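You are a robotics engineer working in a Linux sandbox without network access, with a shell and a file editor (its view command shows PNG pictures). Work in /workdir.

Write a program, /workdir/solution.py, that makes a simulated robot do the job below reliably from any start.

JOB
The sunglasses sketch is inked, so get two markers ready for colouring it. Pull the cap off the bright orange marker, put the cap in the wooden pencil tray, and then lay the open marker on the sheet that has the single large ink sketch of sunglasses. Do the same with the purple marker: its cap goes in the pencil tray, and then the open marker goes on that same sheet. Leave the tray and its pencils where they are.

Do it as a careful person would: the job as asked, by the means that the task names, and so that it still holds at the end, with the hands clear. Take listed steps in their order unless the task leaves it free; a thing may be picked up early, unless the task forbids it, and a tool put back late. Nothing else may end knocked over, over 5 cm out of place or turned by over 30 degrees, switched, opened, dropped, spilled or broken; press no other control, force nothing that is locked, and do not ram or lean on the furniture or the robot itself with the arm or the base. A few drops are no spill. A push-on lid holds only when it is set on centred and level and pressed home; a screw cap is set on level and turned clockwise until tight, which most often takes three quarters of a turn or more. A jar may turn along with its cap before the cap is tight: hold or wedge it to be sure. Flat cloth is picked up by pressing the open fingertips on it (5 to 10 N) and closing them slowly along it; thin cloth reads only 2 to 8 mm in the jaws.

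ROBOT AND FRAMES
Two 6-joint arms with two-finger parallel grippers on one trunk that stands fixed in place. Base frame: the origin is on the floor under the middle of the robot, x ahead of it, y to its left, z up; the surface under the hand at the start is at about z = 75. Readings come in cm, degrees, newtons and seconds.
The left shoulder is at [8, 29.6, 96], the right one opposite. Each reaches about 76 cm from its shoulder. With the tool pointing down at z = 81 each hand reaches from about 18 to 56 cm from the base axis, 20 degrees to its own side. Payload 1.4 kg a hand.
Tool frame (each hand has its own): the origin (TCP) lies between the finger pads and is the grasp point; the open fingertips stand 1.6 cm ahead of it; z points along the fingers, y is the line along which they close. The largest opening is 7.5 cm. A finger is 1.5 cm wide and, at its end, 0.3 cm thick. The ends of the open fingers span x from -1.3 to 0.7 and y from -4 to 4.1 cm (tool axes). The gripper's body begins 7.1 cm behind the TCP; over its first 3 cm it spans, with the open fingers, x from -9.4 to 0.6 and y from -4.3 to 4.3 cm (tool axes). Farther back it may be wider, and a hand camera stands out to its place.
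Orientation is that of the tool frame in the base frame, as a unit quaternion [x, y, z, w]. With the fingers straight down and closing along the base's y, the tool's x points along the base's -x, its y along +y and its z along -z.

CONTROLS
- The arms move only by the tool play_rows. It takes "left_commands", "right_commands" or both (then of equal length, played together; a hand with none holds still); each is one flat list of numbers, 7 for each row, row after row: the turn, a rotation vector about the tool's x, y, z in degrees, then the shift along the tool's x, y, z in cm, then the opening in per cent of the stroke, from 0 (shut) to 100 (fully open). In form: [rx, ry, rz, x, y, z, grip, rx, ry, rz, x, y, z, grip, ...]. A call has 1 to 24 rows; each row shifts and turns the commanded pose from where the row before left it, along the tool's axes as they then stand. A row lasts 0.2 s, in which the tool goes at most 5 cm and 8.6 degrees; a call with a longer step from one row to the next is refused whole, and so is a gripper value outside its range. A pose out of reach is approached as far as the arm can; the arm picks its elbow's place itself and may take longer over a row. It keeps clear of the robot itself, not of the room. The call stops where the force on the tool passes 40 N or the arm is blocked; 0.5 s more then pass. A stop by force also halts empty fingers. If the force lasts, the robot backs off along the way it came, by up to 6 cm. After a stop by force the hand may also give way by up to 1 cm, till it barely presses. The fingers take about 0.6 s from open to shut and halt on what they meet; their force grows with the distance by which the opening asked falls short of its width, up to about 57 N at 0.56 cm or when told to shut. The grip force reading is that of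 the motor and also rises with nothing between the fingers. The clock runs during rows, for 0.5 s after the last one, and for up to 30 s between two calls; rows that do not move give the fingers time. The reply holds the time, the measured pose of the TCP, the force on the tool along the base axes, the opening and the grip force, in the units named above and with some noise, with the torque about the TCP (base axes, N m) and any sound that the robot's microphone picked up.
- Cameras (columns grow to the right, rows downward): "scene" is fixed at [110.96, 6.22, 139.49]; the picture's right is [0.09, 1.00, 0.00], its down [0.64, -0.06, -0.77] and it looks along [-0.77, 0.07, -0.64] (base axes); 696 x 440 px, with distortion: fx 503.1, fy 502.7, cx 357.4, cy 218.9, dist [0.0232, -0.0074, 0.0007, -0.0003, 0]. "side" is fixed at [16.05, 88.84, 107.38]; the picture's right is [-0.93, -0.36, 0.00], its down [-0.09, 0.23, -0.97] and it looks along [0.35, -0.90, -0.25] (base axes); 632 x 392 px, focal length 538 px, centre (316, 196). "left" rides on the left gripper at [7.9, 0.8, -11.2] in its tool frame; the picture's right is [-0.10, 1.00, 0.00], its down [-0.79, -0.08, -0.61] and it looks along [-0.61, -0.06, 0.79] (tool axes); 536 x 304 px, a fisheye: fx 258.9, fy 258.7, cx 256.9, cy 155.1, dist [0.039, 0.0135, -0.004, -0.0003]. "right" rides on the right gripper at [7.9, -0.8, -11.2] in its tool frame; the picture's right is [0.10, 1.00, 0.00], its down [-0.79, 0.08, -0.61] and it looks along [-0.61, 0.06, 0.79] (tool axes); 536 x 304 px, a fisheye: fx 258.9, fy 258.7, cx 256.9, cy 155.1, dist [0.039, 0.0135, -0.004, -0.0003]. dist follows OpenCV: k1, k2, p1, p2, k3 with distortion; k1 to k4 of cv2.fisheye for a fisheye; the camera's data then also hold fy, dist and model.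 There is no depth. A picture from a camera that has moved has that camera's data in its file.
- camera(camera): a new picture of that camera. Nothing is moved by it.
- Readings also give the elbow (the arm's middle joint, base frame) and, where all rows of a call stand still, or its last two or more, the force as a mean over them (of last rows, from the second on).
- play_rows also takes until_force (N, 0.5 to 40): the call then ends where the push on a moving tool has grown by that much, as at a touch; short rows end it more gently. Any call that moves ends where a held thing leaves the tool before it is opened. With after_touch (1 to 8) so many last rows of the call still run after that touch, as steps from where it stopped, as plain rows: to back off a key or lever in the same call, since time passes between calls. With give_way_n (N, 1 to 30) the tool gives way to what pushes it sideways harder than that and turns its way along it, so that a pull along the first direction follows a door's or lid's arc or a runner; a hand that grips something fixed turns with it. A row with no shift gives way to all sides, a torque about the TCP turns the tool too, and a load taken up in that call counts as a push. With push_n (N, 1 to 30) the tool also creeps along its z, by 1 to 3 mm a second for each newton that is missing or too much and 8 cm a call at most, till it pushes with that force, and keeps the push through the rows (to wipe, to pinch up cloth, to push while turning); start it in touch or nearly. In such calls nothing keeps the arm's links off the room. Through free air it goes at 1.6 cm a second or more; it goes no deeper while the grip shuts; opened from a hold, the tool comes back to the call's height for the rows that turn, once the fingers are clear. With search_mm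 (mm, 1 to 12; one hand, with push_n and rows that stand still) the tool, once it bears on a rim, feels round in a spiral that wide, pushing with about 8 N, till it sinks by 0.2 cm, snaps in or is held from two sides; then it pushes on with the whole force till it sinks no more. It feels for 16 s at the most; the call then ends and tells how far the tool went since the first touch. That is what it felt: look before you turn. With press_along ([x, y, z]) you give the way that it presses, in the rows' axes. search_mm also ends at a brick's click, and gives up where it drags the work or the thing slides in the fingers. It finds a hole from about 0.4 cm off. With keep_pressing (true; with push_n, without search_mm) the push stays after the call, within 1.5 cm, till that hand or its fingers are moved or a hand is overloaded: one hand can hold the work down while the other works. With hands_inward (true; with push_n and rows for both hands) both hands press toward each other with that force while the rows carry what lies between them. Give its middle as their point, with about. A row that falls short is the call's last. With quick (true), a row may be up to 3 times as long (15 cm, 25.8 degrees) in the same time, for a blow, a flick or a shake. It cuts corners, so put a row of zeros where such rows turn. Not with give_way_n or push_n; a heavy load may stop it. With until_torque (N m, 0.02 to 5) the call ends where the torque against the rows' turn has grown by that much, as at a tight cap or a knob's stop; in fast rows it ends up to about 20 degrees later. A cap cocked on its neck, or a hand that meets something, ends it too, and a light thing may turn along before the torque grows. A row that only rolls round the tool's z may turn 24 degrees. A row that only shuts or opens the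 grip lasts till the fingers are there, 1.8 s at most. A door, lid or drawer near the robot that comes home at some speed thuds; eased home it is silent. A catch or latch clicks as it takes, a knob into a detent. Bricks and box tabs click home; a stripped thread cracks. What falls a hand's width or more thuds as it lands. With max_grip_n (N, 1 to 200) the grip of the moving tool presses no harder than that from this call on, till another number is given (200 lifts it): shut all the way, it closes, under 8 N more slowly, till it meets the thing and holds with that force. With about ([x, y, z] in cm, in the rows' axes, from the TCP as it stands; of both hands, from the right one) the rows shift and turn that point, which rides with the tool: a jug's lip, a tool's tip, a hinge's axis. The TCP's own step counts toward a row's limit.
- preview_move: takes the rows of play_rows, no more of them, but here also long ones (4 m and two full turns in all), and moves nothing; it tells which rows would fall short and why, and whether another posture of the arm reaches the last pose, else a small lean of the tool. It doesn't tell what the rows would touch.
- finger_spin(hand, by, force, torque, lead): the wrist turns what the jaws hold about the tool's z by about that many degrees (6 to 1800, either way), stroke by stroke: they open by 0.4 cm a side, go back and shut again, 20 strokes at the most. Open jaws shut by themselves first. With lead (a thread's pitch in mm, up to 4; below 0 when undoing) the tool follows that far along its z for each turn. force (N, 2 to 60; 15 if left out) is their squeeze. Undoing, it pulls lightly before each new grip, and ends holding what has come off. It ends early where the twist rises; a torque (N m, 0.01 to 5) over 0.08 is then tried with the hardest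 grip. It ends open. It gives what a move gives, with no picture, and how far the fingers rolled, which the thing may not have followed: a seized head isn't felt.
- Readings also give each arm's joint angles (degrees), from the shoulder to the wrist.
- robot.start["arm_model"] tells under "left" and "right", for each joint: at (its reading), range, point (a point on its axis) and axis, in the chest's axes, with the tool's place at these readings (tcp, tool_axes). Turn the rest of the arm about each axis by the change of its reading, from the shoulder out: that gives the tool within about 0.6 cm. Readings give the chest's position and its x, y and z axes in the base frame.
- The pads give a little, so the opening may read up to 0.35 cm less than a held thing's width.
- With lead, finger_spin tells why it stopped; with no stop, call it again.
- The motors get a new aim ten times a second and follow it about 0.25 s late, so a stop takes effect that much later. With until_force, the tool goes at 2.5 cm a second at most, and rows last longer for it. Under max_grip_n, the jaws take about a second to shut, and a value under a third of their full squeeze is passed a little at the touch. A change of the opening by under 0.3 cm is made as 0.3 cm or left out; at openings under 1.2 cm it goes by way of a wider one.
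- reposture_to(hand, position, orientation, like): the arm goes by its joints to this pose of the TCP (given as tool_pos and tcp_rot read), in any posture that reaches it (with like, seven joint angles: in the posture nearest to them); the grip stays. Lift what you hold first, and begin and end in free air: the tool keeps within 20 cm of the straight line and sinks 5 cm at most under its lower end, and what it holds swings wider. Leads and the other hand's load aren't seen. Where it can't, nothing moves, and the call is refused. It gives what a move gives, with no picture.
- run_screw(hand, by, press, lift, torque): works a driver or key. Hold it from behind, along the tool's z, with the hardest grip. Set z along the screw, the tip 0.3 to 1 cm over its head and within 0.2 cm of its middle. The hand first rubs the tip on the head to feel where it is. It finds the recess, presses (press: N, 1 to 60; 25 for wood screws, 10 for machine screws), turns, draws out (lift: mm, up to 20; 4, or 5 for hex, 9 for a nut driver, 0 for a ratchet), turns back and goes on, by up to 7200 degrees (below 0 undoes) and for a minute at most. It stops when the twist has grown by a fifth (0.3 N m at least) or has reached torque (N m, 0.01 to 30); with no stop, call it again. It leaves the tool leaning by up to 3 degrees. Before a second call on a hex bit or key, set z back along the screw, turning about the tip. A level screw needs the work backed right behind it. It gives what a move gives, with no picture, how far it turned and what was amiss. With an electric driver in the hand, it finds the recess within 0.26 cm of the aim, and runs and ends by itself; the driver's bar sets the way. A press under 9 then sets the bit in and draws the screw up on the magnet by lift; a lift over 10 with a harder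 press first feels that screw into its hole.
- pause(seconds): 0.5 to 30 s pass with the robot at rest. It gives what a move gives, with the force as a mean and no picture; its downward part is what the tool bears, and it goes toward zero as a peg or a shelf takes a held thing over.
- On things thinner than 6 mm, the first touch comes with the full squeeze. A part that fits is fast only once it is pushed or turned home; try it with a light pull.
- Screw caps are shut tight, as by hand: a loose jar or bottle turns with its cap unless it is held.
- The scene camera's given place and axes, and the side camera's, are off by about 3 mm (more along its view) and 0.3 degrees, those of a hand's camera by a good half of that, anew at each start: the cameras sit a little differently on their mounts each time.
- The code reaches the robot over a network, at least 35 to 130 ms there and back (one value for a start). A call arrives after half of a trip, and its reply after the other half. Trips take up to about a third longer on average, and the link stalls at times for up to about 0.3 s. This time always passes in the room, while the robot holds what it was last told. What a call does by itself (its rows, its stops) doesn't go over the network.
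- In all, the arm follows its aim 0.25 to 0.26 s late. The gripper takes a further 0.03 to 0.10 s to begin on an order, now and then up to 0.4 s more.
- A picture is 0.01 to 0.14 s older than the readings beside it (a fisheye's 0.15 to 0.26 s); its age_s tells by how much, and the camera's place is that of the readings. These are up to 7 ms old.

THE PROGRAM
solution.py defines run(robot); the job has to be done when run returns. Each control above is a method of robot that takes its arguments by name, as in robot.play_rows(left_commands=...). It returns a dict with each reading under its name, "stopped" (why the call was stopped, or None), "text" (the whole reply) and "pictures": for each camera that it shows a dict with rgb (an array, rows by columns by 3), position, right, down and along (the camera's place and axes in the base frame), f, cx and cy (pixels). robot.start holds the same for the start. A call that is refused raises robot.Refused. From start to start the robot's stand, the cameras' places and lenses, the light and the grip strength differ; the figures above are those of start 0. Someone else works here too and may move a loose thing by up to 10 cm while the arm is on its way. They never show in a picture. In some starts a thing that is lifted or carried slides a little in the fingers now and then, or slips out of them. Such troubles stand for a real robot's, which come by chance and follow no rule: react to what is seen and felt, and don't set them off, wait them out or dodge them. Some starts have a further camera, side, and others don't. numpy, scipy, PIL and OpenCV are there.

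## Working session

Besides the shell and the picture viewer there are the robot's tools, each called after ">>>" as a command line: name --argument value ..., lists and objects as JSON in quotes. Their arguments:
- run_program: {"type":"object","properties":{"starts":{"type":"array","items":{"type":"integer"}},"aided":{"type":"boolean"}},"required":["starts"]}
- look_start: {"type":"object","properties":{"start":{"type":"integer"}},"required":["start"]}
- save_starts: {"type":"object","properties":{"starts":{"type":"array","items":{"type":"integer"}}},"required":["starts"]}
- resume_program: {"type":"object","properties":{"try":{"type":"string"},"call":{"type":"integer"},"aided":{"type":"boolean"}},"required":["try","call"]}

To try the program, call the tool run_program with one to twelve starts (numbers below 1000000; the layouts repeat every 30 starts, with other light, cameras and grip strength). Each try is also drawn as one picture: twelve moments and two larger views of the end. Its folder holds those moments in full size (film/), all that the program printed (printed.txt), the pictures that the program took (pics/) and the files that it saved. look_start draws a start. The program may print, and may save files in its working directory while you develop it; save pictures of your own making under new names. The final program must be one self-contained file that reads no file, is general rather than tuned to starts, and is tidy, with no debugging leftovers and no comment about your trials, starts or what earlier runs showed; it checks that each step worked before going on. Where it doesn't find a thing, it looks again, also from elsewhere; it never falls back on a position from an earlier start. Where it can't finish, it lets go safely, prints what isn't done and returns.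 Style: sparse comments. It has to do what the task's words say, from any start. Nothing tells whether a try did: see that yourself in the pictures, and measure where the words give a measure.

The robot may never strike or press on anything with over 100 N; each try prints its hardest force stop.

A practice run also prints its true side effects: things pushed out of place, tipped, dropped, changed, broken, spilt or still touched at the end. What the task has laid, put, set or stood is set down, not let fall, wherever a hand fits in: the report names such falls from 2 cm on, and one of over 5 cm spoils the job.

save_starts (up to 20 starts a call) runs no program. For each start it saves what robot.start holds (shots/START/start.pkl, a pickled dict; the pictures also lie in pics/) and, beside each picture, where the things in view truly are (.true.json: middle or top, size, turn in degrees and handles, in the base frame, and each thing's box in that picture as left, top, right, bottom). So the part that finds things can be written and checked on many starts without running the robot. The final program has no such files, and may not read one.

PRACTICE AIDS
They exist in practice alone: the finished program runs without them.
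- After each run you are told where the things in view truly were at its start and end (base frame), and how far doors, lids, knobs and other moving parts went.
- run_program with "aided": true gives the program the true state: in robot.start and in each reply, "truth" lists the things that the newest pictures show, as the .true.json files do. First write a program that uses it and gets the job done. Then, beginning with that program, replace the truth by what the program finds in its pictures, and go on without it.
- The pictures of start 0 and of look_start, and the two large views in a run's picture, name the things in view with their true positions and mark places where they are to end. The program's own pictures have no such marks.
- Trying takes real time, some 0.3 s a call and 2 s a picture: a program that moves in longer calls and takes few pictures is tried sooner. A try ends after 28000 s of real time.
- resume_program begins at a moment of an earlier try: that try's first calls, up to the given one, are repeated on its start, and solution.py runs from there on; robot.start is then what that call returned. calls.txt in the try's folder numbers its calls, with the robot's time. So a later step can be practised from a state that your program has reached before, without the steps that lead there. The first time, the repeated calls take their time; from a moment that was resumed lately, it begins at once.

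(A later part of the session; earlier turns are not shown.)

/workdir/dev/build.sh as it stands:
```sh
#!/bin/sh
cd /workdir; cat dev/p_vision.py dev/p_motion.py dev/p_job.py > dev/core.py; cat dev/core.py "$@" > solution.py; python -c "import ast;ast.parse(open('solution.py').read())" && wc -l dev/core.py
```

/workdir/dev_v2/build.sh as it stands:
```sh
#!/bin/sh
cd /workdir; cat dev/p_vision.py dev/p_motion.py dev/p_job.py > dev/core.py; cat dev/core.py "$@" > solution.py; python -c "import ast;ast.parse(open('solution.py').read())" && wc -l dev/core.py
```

```bash
cd /workdir && cat dev/p_job.py; cat dev/spy.py
```

```text
class Job:
    def __init__(self, robot):
        self.rig = Rig(robot)
        self.left, self.right = self.rig.hands
        self.seen = {}
        self.opened = set()
        self.placed = set()
        self.misses = 0
        self.desk_error = {hand: 0.15 for hand in self.rig.hands}

    def spot(self, name, view, near=None, reach=20.0, strictness=1.0):
        """A thing as a view shows it, anywhere on the desk or near a point; None where it does not show."""
        *colour, kind = name.split()
        if kind == "cap":
            marker = f"{colour[0]} marker"
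            barrel = self.left.held() if self.left.load == marker else self.spot(marker, view, near, reach + 8)
            if barrel:
                # The barrel's tail would pass for a cap.
                view = deepcopy(view)
                view.hide([barrel.point(a, b) + c * UP for a, b, c in grid((-8.5, 8), (-1.2, 1.2), (-0.8, 0.8))])
        height, _, threshold = KINDS[kind]
        origin, half = (DESK_MIDDLE, DESK_HALF) if near is None else (near, (reach, reach))
        thing = getattr(Plan(view, np.r_[origin[:2], DESK_Z + height], half), kind)(*colour)
        return thing if thing.score > strictness * threshold else None

    def survey(self):
        """Look over the desk with the scene camera; returns what shows."""
        view, found = self.rig.look("scene"), {}
        for name in ("tray", "sheet", *(f"{c} marker" for c in COLOURS), *(f"{c} cap" for c in self.opened)):
            if name not in (self.left.load, self.right.load) and (thing := self.spot(name, view)):
                found[name] = thing
        self.seen.update(found)
        return found

    def sightings(self, name):
        """Places where a thing seems to be: by the scene camera, then with the arms aside, then by the hands'."""
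        yield self.survey().get(name)
        self.park(*[hand for hand in self.rig.hands if not hand.load])
        yield self.survey().get(name)
        for x, y in LOOKOUTS:
            for hand in self.rig.hands:
                pose = np.array([x, hand.sign * y, CARRY_Z if hand.load else 90, 0, 0, 0])
                if hand.load:
                    pose[5] = hand.pose[5]
                if self.rig.reaches(hand, pose):
                    self.travel(hand, pose)
                    yield self.spot(name, self.rig.look(hand.side), pose[:3] + (10, 0, 0), 24)
                    if not hand.load:
                        self.park(hand)

    def find(self, name):
        for thing in filter(None, self.sightings(name)):
            self.seen[name] = thing
            return thing
        raise Setback(f"the {name} is not to be found")

    def clearance(self, points, *ignored):
        return min([thing.gap(points, half_size(name)).min() for name, thing in self.seen.items()
                    if name not in (*ignored, self.left.load, self.right.load)], default=np.inf)

    def travel(self, hand, pose, within=1.0):
        self.rig.rise(hand, min(pose[2], CARRY_Z))
        self.rig.settle(hand, pose, within=within)

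    def park(self, *hands):
        goals = {hand: PARK * (1, hand.sign, 1, 1, 1, 1) for hand in hands}
        goals = {hand: goal for hand, goal in goals.items() if np.abs(goal - hand.pose).max() > 5}
        for hand in goals:
            self.rig.rise(hand, CARRY_Z + 2)
            hand.opening = 100
        if goals:
            self.rig.move(goals)

    def make_room(self, hand, point):
        """Take the other hand away from a point that this one is going to."""
        other = self.right if hand is self.left else self.left
        if not other.load:
            self.park(other)
        elif other.sign * (other.position[1] - point[1]) < 17:
            self.travel(other, other.pose_for(np.array([38, point[1] + 20 * other.sign, CARRY_Z - 0.8]), 0))

    def grasps(self, hand, name, thing):
        """Poses with the fingertips on the desk on both sides of a thing; leaning ones reach farther."""
        for lean in (0, 15, 30, -15):
            for heading in hand.headings(thing):
                nib_ahead = abs(wrap(heading - thing.heading)) < 90
                point = thing.point(0 if name.endswith("cap") else -2 if nib_ahead else -1)
                angles = heading, 0, lean if abs(heading - hand.bearing(point)) < 90 else -lean
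                axes = frame(angles)
                above = -min(axes[2] @ (x, 0, FINGERTIP) for x in (-1.3, 0.7)) - RADIUS
                yield np.r_[point + above * axes[:, 2] / axes[2, 2], angles]

    def first_in_reach(self, hand, poses):
        for pose in poses:
            bearing = np.radians(hand.bearing(pose))
            margin = np.array([np.cos(bearing), np.sin(bearing), 0, 0, 0, 0]) * 1.5
            if self.rig.reaches(hand, at_height(pose + margin, CARRY_Z + 2), pose + margin, pose):
                return pose
        return None

    def home_in(self, hand, name, thing, pose):
        """Follow a thing with the hand's camera till the hand hovers over it; returns it and the grasp pose."""
        hand.opening, height = 100, 7
        for _ in range(7):
            over = np.r_[pose[:3] - frame(pose[3:]) @ (-0.5 * (height - 3), 0, height), pose[3:]]
            self.travel(hand, over, within=0.3 if height == 3 else 1.5)
            view = self.rig.look(hand.side)
            thing = self.spot(name, view, thing.centre, 20 if name.endswith("marker") else 8)
            if not thing:
                break
            if name.endswith("cap") and lies_in(name, thing, self.spot("tray", view, thing.centre)):
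                self.placed.add(name)
                raise Setback(f"the {name} turns out to lie in the tray already")
            self.seen[name] = thing
            aim = min(self.grasps(hand, name, thing), key=lambda p: np.abs(p - pose)[3:].sum())
            change = np.linalg.norm((aim - pose) * (1, 1, 0, 0.08, 0, 0))
            if height == 3 and change < 0.8:
                return thing, aim
            pose, height = (aim, 3) if change < 3 else (self.first_in_reach(hand, self.grasps(hand, name, thing)), 7)
            if pose is None:
                break
        return None

    def close_on(self, hand, name, thing, pose):
        # After misses, one finger goes down close along the thing, to part it from whatever it lies against.
        opening, aside = ((52, 0), (36, 0), (44, 1.2), (44, -1.2))[self.misses % 4]
        pose[:3] += aside * np.cross(UP, thing.axis)
        self.rig.grip(hand, opening)
        if "sheet" in self.seen and self.seen["sheet"].gap(pose[:3], SHEET_HALF) < 2.5:
            # Fingertips that press on the paper drag it along.
            self.rig.lower(hand, at_height(pose, pose[2] + self.desk_error[hand] + 0.3 - 0.2 * self.misses), relief=0.3)
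        else:
            self.rig.lower(hand, pose, feel=1.0)
            self.desk_error[hand] = np.clip(hand.position[2] - pose[2], -1, 1)
        self.rig.grip(hand, 0)
        if not GRIP_WIDTH[0] < hand.width < GRIP_WIDTH[1]:
            self.misses += 1
            raise Setback(f"the fingers missed the {name}")
        self.misses = 0
        hand.hold(name, Thing(thing.centre + self.desk_error[hand] * UP, thing.axis))
        self.rig.rise(hand, CARRY_Z)

    def take(self, hand, name):
        """Get a marker or a loose cap into the hand; the other hand fetches what lies beyond its reach."""
        other = self.right if hand is self.left else self.left
        self.put_aside(hand)
        for thing in filter(None, self.sightings(name)):
            self.make_room(hand, thing.centre)
            picker, pose = hand, self.first_in_reach(hand, self.grasps(hand, name, thing))
            if pose is None and other.sign * thing.centre[1] > -5:
                self.put_aside(other)
                self.park(hand)
                picker, pose = other, self.first_in_reach(other, self.grasps(other, name, thing))
            if pose is not None and (aim := self.home_in(picker, name, thing, pose)):
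                self.close_on(picker, name, *aim)
                if picker is other:
                    self.put_aside(other)
                    raise Setback(f"the {name} had to be brought within reach")
                return
        raise Setback(f"the {name} is not to be found within reach")

    def release(self, hand, pose):
        self.rig.lower(hand, pose, relief=0.4)
        self.seen[hand.load] = hand.held()
        self.rig.grip(hand, 32)
        self.rig.rise(hand, CARRY_Z + 2)
        hand.opening = 100

    def put_aside(self, hand):
        """Set a hand's load down on a free patch of desk that both hands reach."""
        if hand.load:
            self.make_room(hand, MEETING - (0, 12 * hand.sign, 0))
            self.survey()
            length = np.linspace(-1, 1, 7)[:, None] * (half_size(hand.load)[0], 0, 0)
            places = grid(range(32, 44, 2), range(-12, 14, 2), [DESK_Z + RADIUS + self.desk_error[hand] + 0.4])
            places = sorted(places, key=lambda p: 0.1 * np.hypot(p[0] - 35, p[1]) - min(self.clearance(p + length), 5))
            pose = self.first_in_reach(hand, (hand.pose_for(place, 0) for place in places[:12]))
            if pose is None:
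                pose = hand.pose_for(np.r_[hand.held().centre[:2], places[0][2]], hand.pose[3])
            self.travel(hand, at_height(pose, CARRY_Z))
            self.release(hand, pose)

    def sight_cap(self, colour, rod, toward):
        """The held marker as the right camera shows its capped end, near where it is thought to be."""
        view, plane = self.rig.look("right"), (rod.axis, unit(np.cross(rod.axis, toward)))
        best = None
        for depth in (0, -3, 3):
            rough = Plan(view, rod.point(CAP_MIDDLE) + depth * toward, (11, 9), plane).capped_end(colour)
            fit = fit_rod(view, rough, 0, CAP_END)
            if rough.score > 0.33 and fit.score > (best.score if best else 0.5):
                best = fit
            if best and best.score > 0.8:
                break
        return best

    def reach_for_cap(self, colour, ahead):
        """Lead the right fingers round the cap of the marker that the left hand holds out."""
        rod, toward = self.left.held(), frame((0, LEAN, 0))[:, 2]
        for gap, opening, within in ((8, 75, 2), (3.5, 75, 0.8), (1.5, 65, 0.4), (0, 55, 0.2), (0, 55, 0.3)):
            if gap < 8 and not (rod := self.sight_cap(colour, rod, toward)):
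                return None
            if gap > 2 and (low := MEETING[2] - rod.point(CAP_MIDDLE)[2]) > 1:
                # The lower right finger needs room above the desk.
                self.rig.settle(self.left, at_height(self.left.pose, self.left.position[2] + low), within=0.5)
                rod.centre[2] += low
            across = unit(np.cross(toward, -ahead * rod.axis))
            angles = angles_of(np.c_[np.cross(across, toward), across, toward])
            # The fingers are wider toward the front, where they must stay off the barrel.
            point = rod.point(CAP_MIDDLE + (0 if ahead > 0 else 0.8)) - (CAP_DEPTH + gap) * toward
            self.right.opening = opening
            self.rig.settle(self.right, np.r_[point, angles], step=3 if gap > 2 else 1, within=within)
            if np.linalg.norm(point - self.right.position) > within + 0.8:
                raise Setback(f"the right hand is held up on its way to the {colour} cap")
        return rod

    def pull_cap(self, colour, rod):
        self.rig.sounds = ""
        try:
            self.rig.grip(self.right, 0)
            if not GRIP_WIDTH[0] < self.right.width < GRIP_WIDTH[1]:
                raise Setback(f"the fingers missed the {colour} cap")
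            self.right.hold(f"{colour} cap", Thing(rod.point(CAP_MIDDLE), rod.axis))
            self.rig.pull_apart(unit(self.left.held().axis + self.right.held().axis))
            self.opened.add(colour)
        except Setback:
            if "pop" in self.rig.sounds:
                self.opened.add(colour)
            elif self.right.width > GRIP_WIDTH[0] and not self.left.load:
                cap = self.right.held() if self.right.load else Thing(rod.point(CAP_MIDDLE), rod.axis)
                self.right.hold(f"{colour} marker", Thing(cap.point(-CAP_MIDDLE), cap.axis))
            else:
                self.rig.grip(self.right, 55)
            raise

    def part_hands(self):
        back = (0, -7, 0.5) if self.right.load else -7 * self.right.axes[:, 2]
        self.rig.move({self.right: self.right.pose + (*back, 0, 0, 0)})
        self.rig.move({hand: hand.pose_for(np.array([38, 11 * hand.sign, CARRY_Z - 0.8]), 0) if hand.load
                       else np.array([36, 14 * hand.sign, CARRY_Z + 5, 0, 0, 0]) for hand in self.rig.hands})

    def uncap(self, colour):
        marker = f"{colour} marker"
        self.put_aside(self.right)
        if self.left.load != marker:
            self.take(self.left, marker)
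        ahead = -np.sign(self.left.grasp.axis[0])
        self.park(self.right)
        for lean, within in ((0, 2), (-LEAN, 0.5)):
            self.travel(self.left, self.left.pose_for(MEETING - (2.5 * ahead, 0, 0), 0, lean), within)
        try:
            if rod := self.reach_for_cap(colour, ahead):
                self.pull_cap(colour, rod)
        finally:
            self.part_hands()
        if not rod:
            self.put_aside(self.left)
            raise Setback(f"the {colour} cap does not show where it should be")

    def tray_poses(self, tray):
        """Poses that leave a cap in a groove between two pencils, the best first."""
        grooves = [tray.point(a, b * PENCIL_PITCH / 2) for a in (2.8, -2.8, 5.5, -5.5) for b in (1, -1)]
        grooves.sort(key=lambda p: abs(tray.local(p)[0]) + 0.1 * p[0] - 2 * min(self.clearance(p, "tray"), 3))
        return (at_height(self.right.pose_for(groove, heading, lean), TRAY_RELEASE_Z)
                for lean in (0, 20, -20) for groove in grooves for heading in self.right.headings(tray))

    def sheet_poses(self, sheet):
        """Poses that leave a marker lengthwise on the sheet, the best first."""
        length = np.linspace(-7.5, 7.5, 7)[:, None] * sheet.axis
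        places = [sheet.point(a, b) for a in (0, -3, 3) for b in (3.5, -3.5, 0, 6, -6)]
        places.sort(key=lambda p: np.linalg.norm(np.abs(sheet.local(p)) - (0, 3.5)) - 0.1 * p[1]
                    - 3 * min(self.clearance(p + length, "sheet"), 4))
        lift = (RADIUS + self.desk_error[self.left] + SHEET_GAP) * UP
        return (self.left.pose_for(place + lift, heading, lean)
                for lean in (0, 20, -20) for place in places for heading in self.left.headings(sheet))

    def hover(self, hand, holder, place, within):
        """Carry the load over a free spot of the tray or the sheet; returns the pose in which to let go."""
        pose = self.first_in_reach(hand, (self.tray_poses if holder == "tray" else self.sheet_poses)(place))
        if pose is None:
            raise Setback(f"the {holder} is out of reach")
        self.travel(hand, at_height(pose, pose[2] + 2.9), within)
        return pose

    def deliver(self, hand):
        holder = holder_of(hand.load)
        place = self.find(holder)
        self.make_room(hand, place.centre)
        self.hover(hand, holder, place, 1.5)
        far, view = self.survey().get(holder), self.rig.look(hand.side)
        if far and np.linalg.norm(far.centre - place.centre) > 3.5:
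            raise Setback(f"the {holder} has moved")
        place = far or place
        close = self.spot(holder, view, place.centre, 26, strictness=0.7)
        if close and abs(close.local(place.centre)[1]) < 5 and abs(close.axis @ place.axis) > 0.97:
            # The hand's camera shares the arm's errors, but it sees the long sides better than the ends.
            place = Thing(close.point(np.clip(close.local(place.centre)[0], -3.5, 3.5)), close.axis)
        elif not far:
            raise Setback(f"the {holder} does not show under the hand")
        for name in self.placed:
            if holder_of(name) == holder and (thing := self.spot(name, view, place.centre, 16, strictness=0.8)):
                self.seen[name] = thing
        self.release(hand, self.hover(hand, holder, place, 0.5))

    def inspect(self, hand, holder):
        """Note which caps lie in the tray, or which open markers on the sheet, with the hand above it."""
        near = self.find(holder).centre
        self.make_room(hand, near)
        poses = [np.array([x, near[1], 86, 0, 0, 0]) for x in np.clip(near[0] - np.array([6, 10, 15]), 28, None)]
        pose = self.first_in_reach(hand, poses)
        if pose is not None:
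            self.travel(hand, pose, within=2.5)
        names = {name for colour in self.opened for name in parts(colour) if holder_of(name) == holder}
        self.placed -= names
        for camera in (hand.side, "scene"):
            view = self.rig.look(camera)
            place = self.spot(holder, view, near, 26)
            self.placed |= {n for n in names if lies_in(n, self.spot(n, view, near, strictness=1.2), place)}
            if names <= self.placed:
                return

    def put_away(self, hand, name):
        """Bring a cap into the tray or an open marker onto the sheet, from the hand or from where it fell."""
        if hand.load != name:
            self.inspect(hand, holder_of(name))
            if name in self.placed:
                return
            self.take(hand, name)
        self.deliver(hand)
        self.inspect(hand, holder_of(name))

    def withdraw(self):
        """Take both hands away empty and see that the markers have stayed on the sheet."""
        for hand in self.rig.hands:
            self.put_aside(hand)
        self.park(*self.rig.hands)
        found = self.survey()
        if "sheet" in found:
            self.placed -= {name for name, thing in found.items()
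                            if name.endswith("marker") and not lies_in(name, thing, found["sheet"])}

    def persist(self, step, *arguments, until=None):
        """Try a step till it ends without a setback, or till the given condition holds."""
        for _ in range(ATTEMPTS):
            if until and until():
                return
            try:
                for hand in self.rig.hands:
                    if not hand.load and hand.opening == 0:
                        self.rig.grip(hand, 44)
                        self.park(hand)
                step(*arguments)
                if not until:
                    return
            except Setback as setback:
                print(f"Setback: {setback}.")

    def work(self):
        # The second round takes up whatever is still open or has come undone.
        for colour in COLOURS * 2:
            if set(parts(colour)) - self.placed:
                self.persist(self.uncap, colour, until=lambda: colour in self.opened)
                for hand, name in zip((self.right, self.left), parts(colour) if colour in self.opened else ()):
                    self.persist(self.put_away, hand, name, until=lambda: name in self.placed)
                self.persist(self.withdraw)
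        for colour in COLOURS:
            if colour not in self.opened:
                print(f"Not done: the {colour} marker is still capped.")
            for name in parts(colour):
                if name not in self.placed:
                    print(f"Not done: the {name} has not come to the {holder_of(name)}.")


def parts(colour):
    return f"{colour} cap", f"{colour} marker"


def holder_of(name):
    return "tray" if name.endswith("cap") else "sheet"


def half_size(name):
    return KINDS[name.split()[-1]][1]


def lies_in(name, thing, place):
    """Whether a cap or a marker and its holder were seen, and both its ends lie well inside."""
    if not (thing and place):
        return False
    ends = np.array([thing.point(k * (half_size(name)[0] - 0.5)) for k in (-1, 1)])
    return place.gap(ends, half_size(holder_of(name))).max() < -0.7


def run(robot):
    Job(robot).work()


# ---- development wrapper ----
import pickle, sys, traceback, time
np.set_printoptions(precision=2, suppress=True, linewidth=200)
class Spy:
    def __init__(s, robot):
        s.robot = robot; s.start = robot.start; s.Refused = robot.Refused; s.n = 0; s.T = {}; s.r = robot.start
        s.f = open('trace.txt', 'w'); s.hook = None; s.up(robot.start)
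    def up(s, r):
        for t in r.get('truth', []):
            if 'centre' in t: s.T[t['name']] = t
    def log(s, *a): print(*a, file=s.f, flush=True)
    def __getattr__(s, a):
        def f(**k):
            who = '>'.join(x.name for x in traceback.extract_stack()[:-1] if hasattr(Job, x.name) or hasattr(Rig, x.name)).replace('work>persist>', '').replace('>move>play', '')
            if s.hook: k = s.hook(s, a, k, who) or k
            r = getattr(s.robot, a)(**k); s.n += 1; s.up(r)
            if a == 'camera':
                c = k['camera']; pickle.dump({c: r['pictures'][c], 'r': {k: v for k, v in s.r.items() if k not in ('pictures', 'text')}, 'truth': list(s.T.values()), 'who': who}, open(f's{s.n:03d}_{c}.pkl', 'wb'))
                s.log(s.n, 'CAM', c, who)
            elif a == 'preview_move':
                s.log(s.n, 'PREVIEW', r['text'][:150])
            else:
                s.r = r
                s.log(s.n, r['time_s'], who, *[f"{h[0].upper()}{r[h+'_tool_pos']}{np.round(angles_of(Rotation.from_quat(r[h+'_tcp_rot']).as_matrix())).astype(int).tolist()} w{r[h+'_width']} F{np.round(r[h+'_ft_force']).astype(int).tolist()}" for h in ('left', 'right') if h + '_commands' in k],
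                      *[f"{k}: {v}" for k, v in r.items() if v and (k in ('stopped', 'heard') or 'reach' in k)],
                      *[(n[:2] + n[-3:], t['centre'], t.get('yaw'), t.get('tilt')) for n, t in s.T.items() if n[:5] in ('carro', 'grape')])
            return r
        return f
_run = run
def run(robot):
    spy = Spy(robot)
    def wrap_(o, n):
        g = getattr(o, n) if not isinstance(o, dict) else o[n]
        def f(*a, **k):
            t = g(*a, **k); spy.log('     ', n, *[x for x in a if isinstance(x, str)], *((t.centre, round(float(t.heading), 1), round(float(t.axis[2]), 2), 'score', round(float(t.score), 2)) if isinstance(t, Thing) else (t,))); return t
        setattr(o, n, f) if not isinstance(o, dict) else o.update({n: f})
    for n in ('marker', 'cap', 'tray', 'sheet', 'capped_end', 'held_marker', 'is_open'):
        if hasattr(Plan, n): wrap_(Plan, n)
    for n in ('fit_rod', 'is_open'):
        if n in globals(): wrap_(globals(), n)
    Setback.__init__ = lambda e, m: (Exception.__init__(e, m), spy.log('SETBACK', m))[0]
    if 'inject' in globals(): spy.hook = inject
    _run(spy)
    print('calls', spy.n, 'time', spy.r['time_s'])
```

```bash
cd /workdir && cat dev/t4.py; nproc; ls shots | wc -l; dev/build.sh dev/spy.py; (time python dev/t4.py scene) 2>&1 | tail -n 40
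```

```text
import sys,os,time; sys.path.insert(0,'dev')
from util import start,truth
from p_vision import *
np.set_printoptions(precision=2,suppress=True,linewidth=170)
S=sorted(int(s) for s in os.listdir('shots')); D={}; cam=sys.argv[1]; tm={}
for s in S:
    d=start(s);T=truth(s); v=View(d['pictures'][cam])
    if cam in('left','right'): v.hide_gripper(np.array(d[cam+'_tool_pos']),Rotation.from_quat(d[cam+'_tcp_rot']).as_matrix(),7.5)
    for k,n,z,f,h,per in (('o','carrot orange marker',.75,lambda p:p.marker('orange'),0,360),('p','grape purple marker',.75,lambda p:p.marker('purple'),180,360),('t','pencil tray',1.5,Plan.tray,0,180),('s','sunglasses sketch',0,Plan.sheet,27,180),('oc','carrot orange marker cap',.75,lambda p:p.cap('orange'),0,180),('pc','grape purple marker cap',.75,lambda p:p.cap('purple'),0,180)):
        t0=time.time(); t=f(Plan(v,DESK_MIDDLE+z*UP,DESK_HALF)); tm[k]=time.time()-t0
        e=(t.centre-T[n]['centre'])[:2]; a=(t.heading-h+per/2)%per-per/2
        D.setdefault(k,[]).append([*e,a,t.score,s])
for k,v in D.items():
    v=np.array(v); ok=(np.hypot(v[:,0],v[:,1])<(2 if cam=='scene' else 7))&(abs(v[:,2])<20)
    print(k,'%.2fs'%tm[k],ok.sum(),'mean',v[ok,:3].mean(0),'sd',v[ok,:3].std(0),'scores',np.sort(v[ok,3])[:4],np.median(v[ok,3]).round(2),'BAD',v[~ok][np.argsort(-v[~ok,3])[:3]].round(2).tolist())
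2
100
908 dev/core.py
o 0.09s 99 mean [-0.69 -0.08 -0.46] sd [0.51 0.51 0.59] scores [0.76 0.79 0.8  0.81] 0.94 BAD [[-2.0, 0.3, 0.0, 0.96, 101.0]]
p 0.08s 100 mean [-0.5   0.02  0.16] sd [0.58 0.49 0.64] scores [0.91 0.92 0.93 0.94] 0.96 BAD []
t 0.23s 100 mean [-0.09  0.01  0.21] sd [0.46 0.45 0.49] scores [0.49 0.51 0.56 0.59] 0.85 BAD []
s 0.10s 100 mean [-0.1  -0.04  0.41] sd [0.53 0.47 0.48] scores [0.6  0.62 0.65 0.69] 0.92 BAD []
oc 0.07s 99 mean [-0.18 -0.02 -0.18] sd [0.45 0.4  3.29] scores [0.5  0.66 0.66 0.68] 0.81 BAD [[11.8, -36.6, -33.12, 0.72, 17.0]]
pc 0.07s 91 mean [-0.5  -0.03  0.93] sd [0.61 0.45 4.12] scores [0.56 0.62 0.62 0.64] 0.84 BAD [[12.8, 1.46, -3.75, 0.96, 114.0], [12.75, 1.15, 0.0, 0.93, 201.0], [12.0, 0.46, -4.38, 0.89, 16.0]]

real	1m1.990s
user	1m43.192s
sys	0m9.296s
```

>>> run_program --starts '[300,301,302,303,304,305]'

```text
start 300: the program ran to its end; ended at 226 s after 209 calls; force stops 0; side effects: none; picture: runs/022_start300/film.png
truly, at the start (base frame, cm): carrot orange marker middle [46.5, 16.0, 75.8], turned -90.0 degrees; pencil tray top [43.0, -8.0, 75.4], turned -90.0 degrees; sunglasses sketch middle [43.0, 35.0, 75.0], its own corners [[25.6, 38.2, 75.0], [35.5, 19.0, 75.0], [60.4, 31.8, 75.0], [50.5, 51.0, 75.0]], 100% lying open; grape purple marker middle [32.5, 7.0, 75.8], turned -90.0 degrees; white 2H pencil middle [42.7, -10.1, 75.7], turned 90.0 degrees; red 2B pencil middle [42.9, -8.0, 75.7], turned 90.0 degrees; pencil tray middle [43.0, -8.0, 75.8], turned -90.0 degrees; green HB pencil middle [43.1, -5.9, 75.7], turned 90.0 degrees; grape purple marker cap middle [26.1, 7.0, 75.8], turned -90.0 degrees; carrot orange marker cap middle [52.9, 16.0, 75.8], turned -90.0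 degrees; black felt pen cap middle [63.6, -21.2, 75.7], turned -120.0 degrees; eraser middle [58.0, -36.0, 75.6], turned -20.0 degrees
truly, at the end (base frame, cm): carrot orange marker middle [41.3, 37.9, 75.8], turned -57.0 degrees; pencil tray top [43.0, -8.0, 75.4], turned -90.0 degrees; sunglasses sketch middle [43.0, 35.0, 75.0], its own corners [[25.6, 38.2, 75.0], [35.5, 19.0, 75.0], [60.3, 31.8, 75.0], [50.4, 51.0, 75.0]], 100% lying open; grape purple marker middle [43.8, 31.2, 75.8], turned -69.0 degrees; grape purple marker cap middle [39.9, -9.2, 76.1], turned 179.0 degrees; eraser middle [58.0, -36.0, 75.6], turned -20.0 degrees; white 2H pencil middle [42.7, -10.2, 75.7], turned 91.0 degrees; carrot orange marker cap middle [37.6, -6.7, 76.1], turned -88.0 degrees; caliper slide middle [57.7, -46.6, 75.3], slid to 0.0 (shut 0.0, open 15.0); red 2B pencil middle [42.8, -8.1, 75.7], turned 90.0 degrees; pencil tray middle [43.0, -8.0, 75.8], turned -90.0 degrees; caliper middle [57.4, -53.4, 75.2], turned -90.0 degrees; green HB pencil middle [43.1, -5.7, 75.7], turned 89.0 degrees; black felt pen cap middle [63.6, -21.2, 75.7], turned -120.0 degrees; blank sheet middle [63.4, 58.2, 75.0], its own corners [[60.4, 75.6, 75.0], [45.8, 59.7, 75.0], [66.3, 40.8, 75.0], [81.0, 56.7, 75.0]], 100% lying open
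truly, parts that move: caliper slide slides from 0 (shut) to 150 (open) mm: 0 at the start, 0 to 0 on the way, 0 at the end; ruler roller turns from 0 (shut) to 360 (open) degrees: 0.1 at the start, 0.1 to 0.1 on the way, 0.1 at the end
Setback: the orange cap turns out to lie in the tray already.
Setback: the purple cap turns out to lie in the tray already.
Setback: the orange cap turns out to lie in the tray already.
calls 209 time 226.0

start 301: the program ran to its end; ended at 186 s after 167 calls; force stops 0; side effects: none; picture: runs/022_start301/film.png
truly, at the start (base frame, cm): carrot orange marker middle [46.5, 6.0, 75.8], turned -90.0 degrees; pencil tray top [43.0, -18.0, 75.4], turned -90.0 degrees; sunglasses sketch middle [43.0, 25.0, 75.0], its own corners [[25.6, 28.2, 75.0], [35.5, 9.0, 75.0], [60.4, 21.8, 75.0], [50.5, 41.0, 75.0]], 100% lying open; grape purple marker middle [32.5, -3.0, 75.8], turned -90.0 degrees; grape purple marker cap middle [26.1, -3.0, 75.8], turned -90.0 degrees; green HB pencil middle [43.1, -15.9, 75.7], turned 90.0 degrees; pencil tray middle [43.0, -18.0, 75.8], turned -90.0 degrees; red 2B pencil middle [42.9, -18.0, 75.7], turned 90.0 degrees; white 2H pencil middle [42.7, -20.1, 75.7], turned 90.0 degrees; blank sheet middle [63.4, 48.2, 75.0], its own corners [[60.4, 65.6, 75.0], [45.8, 49.7, 75.0], [66.3, 30.8, 75.0], [81.0, 46.7, 75.0]], 100% lying open; carrot orange marker cap middle [52.9, 6.0, 75.8], turned -90.0 degrees; black felt pen cap middle [63.6, -31.2, 75.7], turned -120.0 degrees
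truly, at the end (base frame, cm): carrot orange marker middle [42.0, 27.0, 75.8], turned -62.0 degrees; pencil tray top [43.0, -18.0, 75.4], turned -90.0 degrees; sunglasses sketch middle [42.9, 25.0, 75.0], its own corners [[25.6, 28.2, 75.0], [35.4, 9.0, 75.0], [60.3, 21.7, 75.0], [50.4, 40.9, 75.0]], 100% lying open; grape purple marker middle [44.6, 20.5, 75.8], turned -66.0 degrees; carrot orange marker cap middle [40.1, -19.0, 76.1], turned 2.0 degrees; white 2H pencil middle [42.7, -20.6, 75.7], turned 89.0 degrees; grape purple marker cap middle [45.5, -19.5, 76.1], turned -91.0 degrees; pencil tray middle [43.0, -18.0, 75.8], turned -90.0 degrees; red 2B pencil middle [42.9, -17.9, 75.7], turned 90.0 degrees; green HB pencil middle [43.1, -15.9, 75.7], turned 90.0 degrees; eraser middle [58.0, -46.0, 75.6], turned -20.0 degrees; black felt pen cap middle [63.6, -31.2, 75.7], turned -120.0 degrees; caliper slide middle [57.7, -56.7, 75.3], slid to 0.0 (shut 0.0, open 15.0); blank sheet middle [63.4, 48.2, 75.0], its own corners [[60.4, 65.6, 75.0], [45.8, 49.7, 75.0], [66.3, 30.8, 75.0], [81.0, 46.7, 75.0]], 100% lying open; caliper middle [57.4, -63.4, 75.2], turned -90.0 degrees
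truly, parts that move: caliper slide slides from 0 (shut) to 150 (open) mm: 0 at the start, 0 to 0 on the way, 0 at the end; ruler roller turns from 0 (shut) to 360 (open) degrees: 0.1 at the start, 0.1 to 0.1 on the way, 0.1 at the end
calls 167 time 185.8

start 302: the program ran to its end; ended at 173 s after 157 calls; force stops 0; side effects: none; picture: runs/022_start302/film.png
truly, at the start (base frame, cm): carrot orange marker middle [46.5, 11.0, 75.8], turned -90.0 degrees; pencil tray top [43.0, -13.0, 75.4], turned -90.0 degrees; sunglasses sketch middle [43.0, 30.0, 75.0], its own corners [[25.6, 33.2, 75.0], [35.5, 14.0, 75.0], [60.4, 26.8, 75.0], [50.5, 46.0, 75.0]], 100% lying open; grape purple marker middle [32.5, 2.0, 75.8], turned -90.0 degrees; grape purple marker cap middle [26.1, 2.0, 75.8], turned -90.0 degrees; pencil tray middle [43.0, -13.0, 75.8], turned -90.0 degrees; carrot orange marker cap middle [52.9, 11.0, 75.8], turned -90.0 degrees; red 2B pencil middle [42.9, -13.0, 75.7], turned 90.0 degrees; green HB pencil middle [43.1, -10.9, 75.7], turned 90.0 degrees; white 2H pencil middle [42.7, -15.1, 75.7], turned 90.0 degrees
truly, at the end (base frame, cm): carrot orange marker middle [40.1, 33.0, 75.8], turned -61.0 degrees; pencil tray top [43.0, -13.0, 75.4], turned -90.0 degrees; sunglasses sketch middle [43.0, 30.0, 75.0], its own corners [[25.6, 33.1, 75.0], [35.6, 14.0, 75.0], [60.4, 26.8, 75.0], [50.4, 46.0, 75.0]], 100% lying open; grape purple marker middle [43.8, 27.1, 75.8], turned -64.0 degrees; white 2H pencil middle [42.7, -15.1, 75.7], turned 90.0 degrees; carrot orange marker cap middle [39.8, -12.0, 76.1], turned 89.0 degrees; red 2B pencil middle [42.9, -13.1, 75.7], turned 90.0 degrees; pencil tray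 middle [43.0, -13.0, 75.8], turned -90.0 degrees; green HB pencil middle [43.1, -10.8, 75.7], turned 89.0 degrees; eraser middle [58.0, -41.0, 75.6], turned -20.0 degrees; grape purple marker cap middle [47.7, -12.0, 76.1], turned 93.0 degrees; caliper slide middle [57.7, -51.6, 75.3], slid to 0.0 (shut 0.0, open 15.0); black felt pen cap middle [63.6, -26.2, 75.7], turned -120.0 degrees; caliper middle [57.4, -58.4, 75.2], turned -90.0 degrees; blank sheet middle [63.4, 53.2, 75.0], its own corners [[60.4, 70.6, 75.0], [45.8, 54.7, 75.0], [66.3, 35.8, 75.0], [81.0, 51.7, 75.0]], 100% lying open
truly, parts that move: caliper slide slides from 0 (shut) to 150 (open) mm: 0 at the start, 0 to 0 on the way, 0 at the end; ruler roller turns from 0 (shut) to 360 (open) degrees: 0.1 at the start, 0.1 to 0.1 on the way, 0.1 at the end
calls 157 time 173.3

start 303: the program ran to its end; ended at 179 s after 176 calls; force stops 0; side effects: none; picture: runs/022_start303/film.png
truly, at the start (base frame, cm): carrot orange marker middle [46.5, 16.0, 75.8], turned -90.0 degrees; pencil tray top [43.0, -8.0, 75.4], turned -90.0 degrees; sunglasses sketch middle [43.0, 35.0, 75.0], its own corners [[25.6, 38.2, 75.0], [35.5, 19.0, 75.0], [60.4, 31.8, 75.0], [50.5, 51.0, 75.0]], 100% lying open; grape purple marker middle [32.5, 7.0, 75.8], turned -90.0 degrees; pencil tray middle [43.0, -8.0, 75.8], turned -90.0 degrees; red 2B pencil middle [42.9, -8.0, 75.7], turned 90.0 degrees; white 2H pencil middle [42.7, -10.1, 75.7], turned 90.0 degrees; green HB pencil middle [43.1, -5.9, 75.7], turned 90.0 degrees; carrot orange marker cap middle [52.9, 16.0, 75.8], turned -90.0 degrees; grape purple marker cap middle [26.1, 7.0, 75.8], turned -90.0 degrees; black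 felt pen cap middle [63.6, -21.2, 75.7], turned -120.0 degrees; eraser middle [58.0, -36.0, 75.6], turned -20.0 degrees; black felt pen middle [78.1, 13.4, 75.5], turned -49.0 degrees; blank sheet middle [63.4, 58.2, 75.0], its own corners [[60.4, 75.6, 75.0], [45.8, 59.7, 75.0], [66.3, 40.8, 75.0], [81.0, 56.7, 75.0]], 100% lying open
truly, at the end (base frame, cm): carrot orange marker middle [38.6, 35.8, 75.8], turned -57.0 degrees; pencil tray top [43.0, -8.0, 75.4], turned -90.0 degrees; sunglasses sketch middle [42.9, 34.9, 75.0], its own corners [[25.6, 38.2, 75.0], [35.4, 19.0, 75.0], [60.3, 31.7, 75.0], [50.5, 50.9, 75.0]], 100% lying open; grape purple marker middle [43.0, 31.0, 75.8], turned -63.0 degrees; eraser middle [58.0, -36.0, 75.6], turned -20.0 degrees; carrot orange marker cap middle [39.6, -9.1, 76.1], turned 88.0 degrees; white 2H pencil middle [42.7, -10.2, 75.7], turned 90.0 degrees; caliper slide middle [57.7, -46.7, 75.3], slid to 0.0 (shut 0.0, open 15.0); grape purple marker cap middle [45.1, -9.2, 76.1], turned 93.0 degrees; pencil tray middle [43.0, -8.0, 75.8], turned -90.0 degrees; red 2B pencil middle [42.9, -7.9, 75.7], turned 91.0 degrees; caliper middle [57.4, -53.4, 75.2], turned -90.0 degrees; green HB pencil middle [43.1, -5.9, 75.7], turned 90.0 degrees; black felt pen cap middle [63.6, -21.2, 75.7], turned -120.0 degrees; blank sheet middle [63.4, 58.2, 75.0], its own corners [[60.4, 75.6, 75.0], [45.8, 59.7, 75.0], [66.3, 40.8, 75.0], [81.0, 56.7, 75.0]], 100% lying open
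truly, parts that move: caliper slide slides from 0 (shut) to 150 (open) mm: 0 at the start, 0 to 0 on the way, 0 at the end; ruler roller turns from 0 (shut) to 360 (open) degrees: 0.1 at the start, 0.1 to 0.1 on the way, 0.1 at the end
calls 176 time 179.2

start 304: the program ran to its end; ended at 184 s after 168 calls; force stops 0; side effects: none; picture: runs/022_start304/film.png
truly, at the start (base frame, cm): carrot orange marker middle [46.5, 6.0, 75.8], turned -90.0 degrees; pencil tray top [43.0, -18.0, 75.4], turned -90.0 degrees; sunglasses sketch middle [43.0, 25.0, 75.0], its own corners [[25.6, 28.2, 75.0], [35.5, 9.0, 75.0], [60.4, 21.8, 75.0], [50.5, 41.0, 75.0]], 100% lying open; grape purple marker middle [32.5, -3.0, 75.8], turned -90.0 degrees; grape purple marker cap middle [26.1, -3.0, 75.8], turned -90.0 degrees; green HB pencil middle [43.1, -15.9, 75.7], turned 90.0 degrees; red 2B pencil middle [42.9, -18.0, 75.7], turned 90.0 degrees; pencil tray middle [43.0, -18.0, 75.8], turned -90.0 degrees; white 2H pencil middle [42.7, -20.1, 75.7], turned 90.0 degrees; blank sheet middle [63.4, 48.2, 75.0], its own corners [[60.4, 65.6, 75.0], [45.8, 49.7, 75.0], [66.3, 30.8, 75.0], [81.0, 46.7, 75.0]], 100% lying open; carrot orange marker cap middle [52.9, 6.0, 75.8], turned -90.0 degrees; black felt pen cap middle [63.6, -31.2, 75.7], turned -120.0 degrees
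truly, at the end (base frame, cm): carrot orange marker middle [42.1, 28.0, 75.8], turned -65.0 degrees; pencil tray top [43.0, -18.0, 75.4], turned -90.0 degrees; sunglasses sketch middle [42.9, 25.0, 75.0], its own corners [[25.6, 28.2, 75.0], [35.4, 9.0, 75.0], [60.3, 21.8, 75.0], [50.4, 41.0, 75.0]], 100% lying open; grape purple marker middle [44.9, 21.6, 75.8], turned -59.0 degrees; white 2H pencil middle [42.7, -20.1, 75.7], turned 90.0 degrees; carrot orange marker cap middle [40.1, -17.2, 76.1], turned -86.0 degrees; red 2B pencil middle [42.8, -18.2, 75.7], turned 91.0 degrees; pencil tray middle [43.0, -18.0, 75.8], turned -90.0 degrees; grape purple marker cap middle [45.6, -16.9, 76.1], turned 115.0 degrees; green HB pencil middle [43.0, -15.8, 75.7], turned 89.0 degrees; eraser middle [58.0, -46.0, 75.6], turned -20.0 degrees; black felt pen cap middle [63.6, -31.2, 75.7], turned -120.0 degrees; caliper slide middle [57.7, -56.7, 75.3], slid to 0.0 (shut 0.0, open 15.0); blank sheet middle [63.4, 48.2, 75.0], its own corners [[60.4, 65.6, 75.0], [45.8, 49.7, 75.0], [66.3, 30.8, 75.0], [81.0, 46.7, 75.0]], 100% lying open; caliper middle [57.4, -63.4, 75.2], turned -90.0 degrees
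truly, parts that move: caliper slide slides from 0 (shut) to 150 (open) mm: 0 at the start, 0 to 0 on the way, 0 at the end; ruler roller turns from 0 (shut) to 360 (open) degrees: 0.1 at the start, 0.1 to 0.1 on the way, 0.1 at the end
calls 168 time 183.3

start 305: the program ran to its end; ended at 180 s after 166 calls; force stops 0; side effects: none; picture: runs/022_start305/film.png
truly, at the start (base frame, cm): carrot orange marker middle [46.5, 11.0, 75.8], turned -90.0 degrees; pencil tray top [43.0, -13.0, 75.4], turned -90.0 degrees; sunglasses sketch middle [43.0, 30.0, 75.0], its own corners [[25.6, 33.2, 75.0], [35.5, 14.0, 75.0], [60.4, 26.8, 75.0], [50.5, 46.0, 75.0]], 100% lying open; grape purple marker middle [32.5, 2.0, 75.8], turned -90.0 degrees; white 2H pencil middle [42.7, -15.1, 75.7], turned 90.0 degrees; red 2B pencil middle [42.9, -13.0, 75.7], turned 90.0 degrees; pencil tray middle [43.0, -13.0, 75.8], turned -90.0 degrees; green HB pencil middle [43.1, -10.9, 75.7], turned 90.0 degrees; grape purple marker cap middle [26.1, 2.0, 75.8], turned -90.0 degrees; carrot orange marker cap middle [52.9, 11.0, 75.8], turned -90.0 degrees; black felt pen cap middle [63.6, -26.2, 75.7], turned -120.0 degrees; eraser middle [58.0, -41.0, 75.6], turned -20.0 degrees; ruler roller middle [75.5, -15.8, 75.9], turned to 0.1 degrees (shut 0.0, open 360.0); rolling ruler middle [77.3, -14.8, 76.0], turned -61.0 degrees; caliper slide middle [57.7, -51.7, 75.3], slid to 0.0 (shut 0.0, open 15.0)
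truly, at the end (base frame, cm): carrot orange marker middle [41.2, 33.1, 75.8], turned -61.0 degrees; pencil tray top [43.0, -13.0, 75.4], turned -90.0 degrees; sunglasses sketch middle [43.0, 30.0, 75.0], its own corners [[25.6, 33.2, 75.0], [35.5, 14.0, 75.0], [60.4, 26.8, 75.0], [50.5, 46.0, 75.0]], 100% lying open; grape purple marker middle [44.8, 26.8, 75.8], turned -62.0 degrees; carrot orange marker cap middle [37.5, -12.1, 76.1], turned 0.0 degrees; white 2H pencil middle [42.7, -15.1, 75.7], turned 90.0 degrees; pencil tray middle [43.0, -13.0, 75.8], turned -90.0 degrees; red 2B pencil middle [42.9, -13.1, 75.7], turned 91.0 degrees; grape purple marker cap middle [45.9, -12.0, 76.1], turned -91.0 degrees; eraser middle [58.0, -41.0, 75.6], turned -20.0 degrees; green HB pencil middle [43.1, -10.8, 75.7], turned 91.0 degrees; caliper slide middle [57.7, -51.7, 75.3], slid to 0.0 (shut 0.0, open 15.0); caliper middle [57.4, -58.4, 75.2], turned -90.0 degrees; black felt pen cap middle [63.6, -26.2, 75.7], turned -120.0 degrees; blank sheet middle [63.4, 53.2, 75.0], its own corners [[60.4, 70.6, 75.0], [45.8, 54.7, 75.0], [66.3, 35.8, 75.0], [81.0, 51.7, 75.0]], 100% lying open
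truly, parts that move: ruler roller turns from 0 (shut) to 360 (open) degrees: 0.1 at the start, 0.1 to 0.1 on the way, 0.1 at the end; caliper slide slides from 0 (shut) to 150 (open) mm: 0 at the start, 0 to 0 on the way, 0 at the end
calls 166 time 180.1
```

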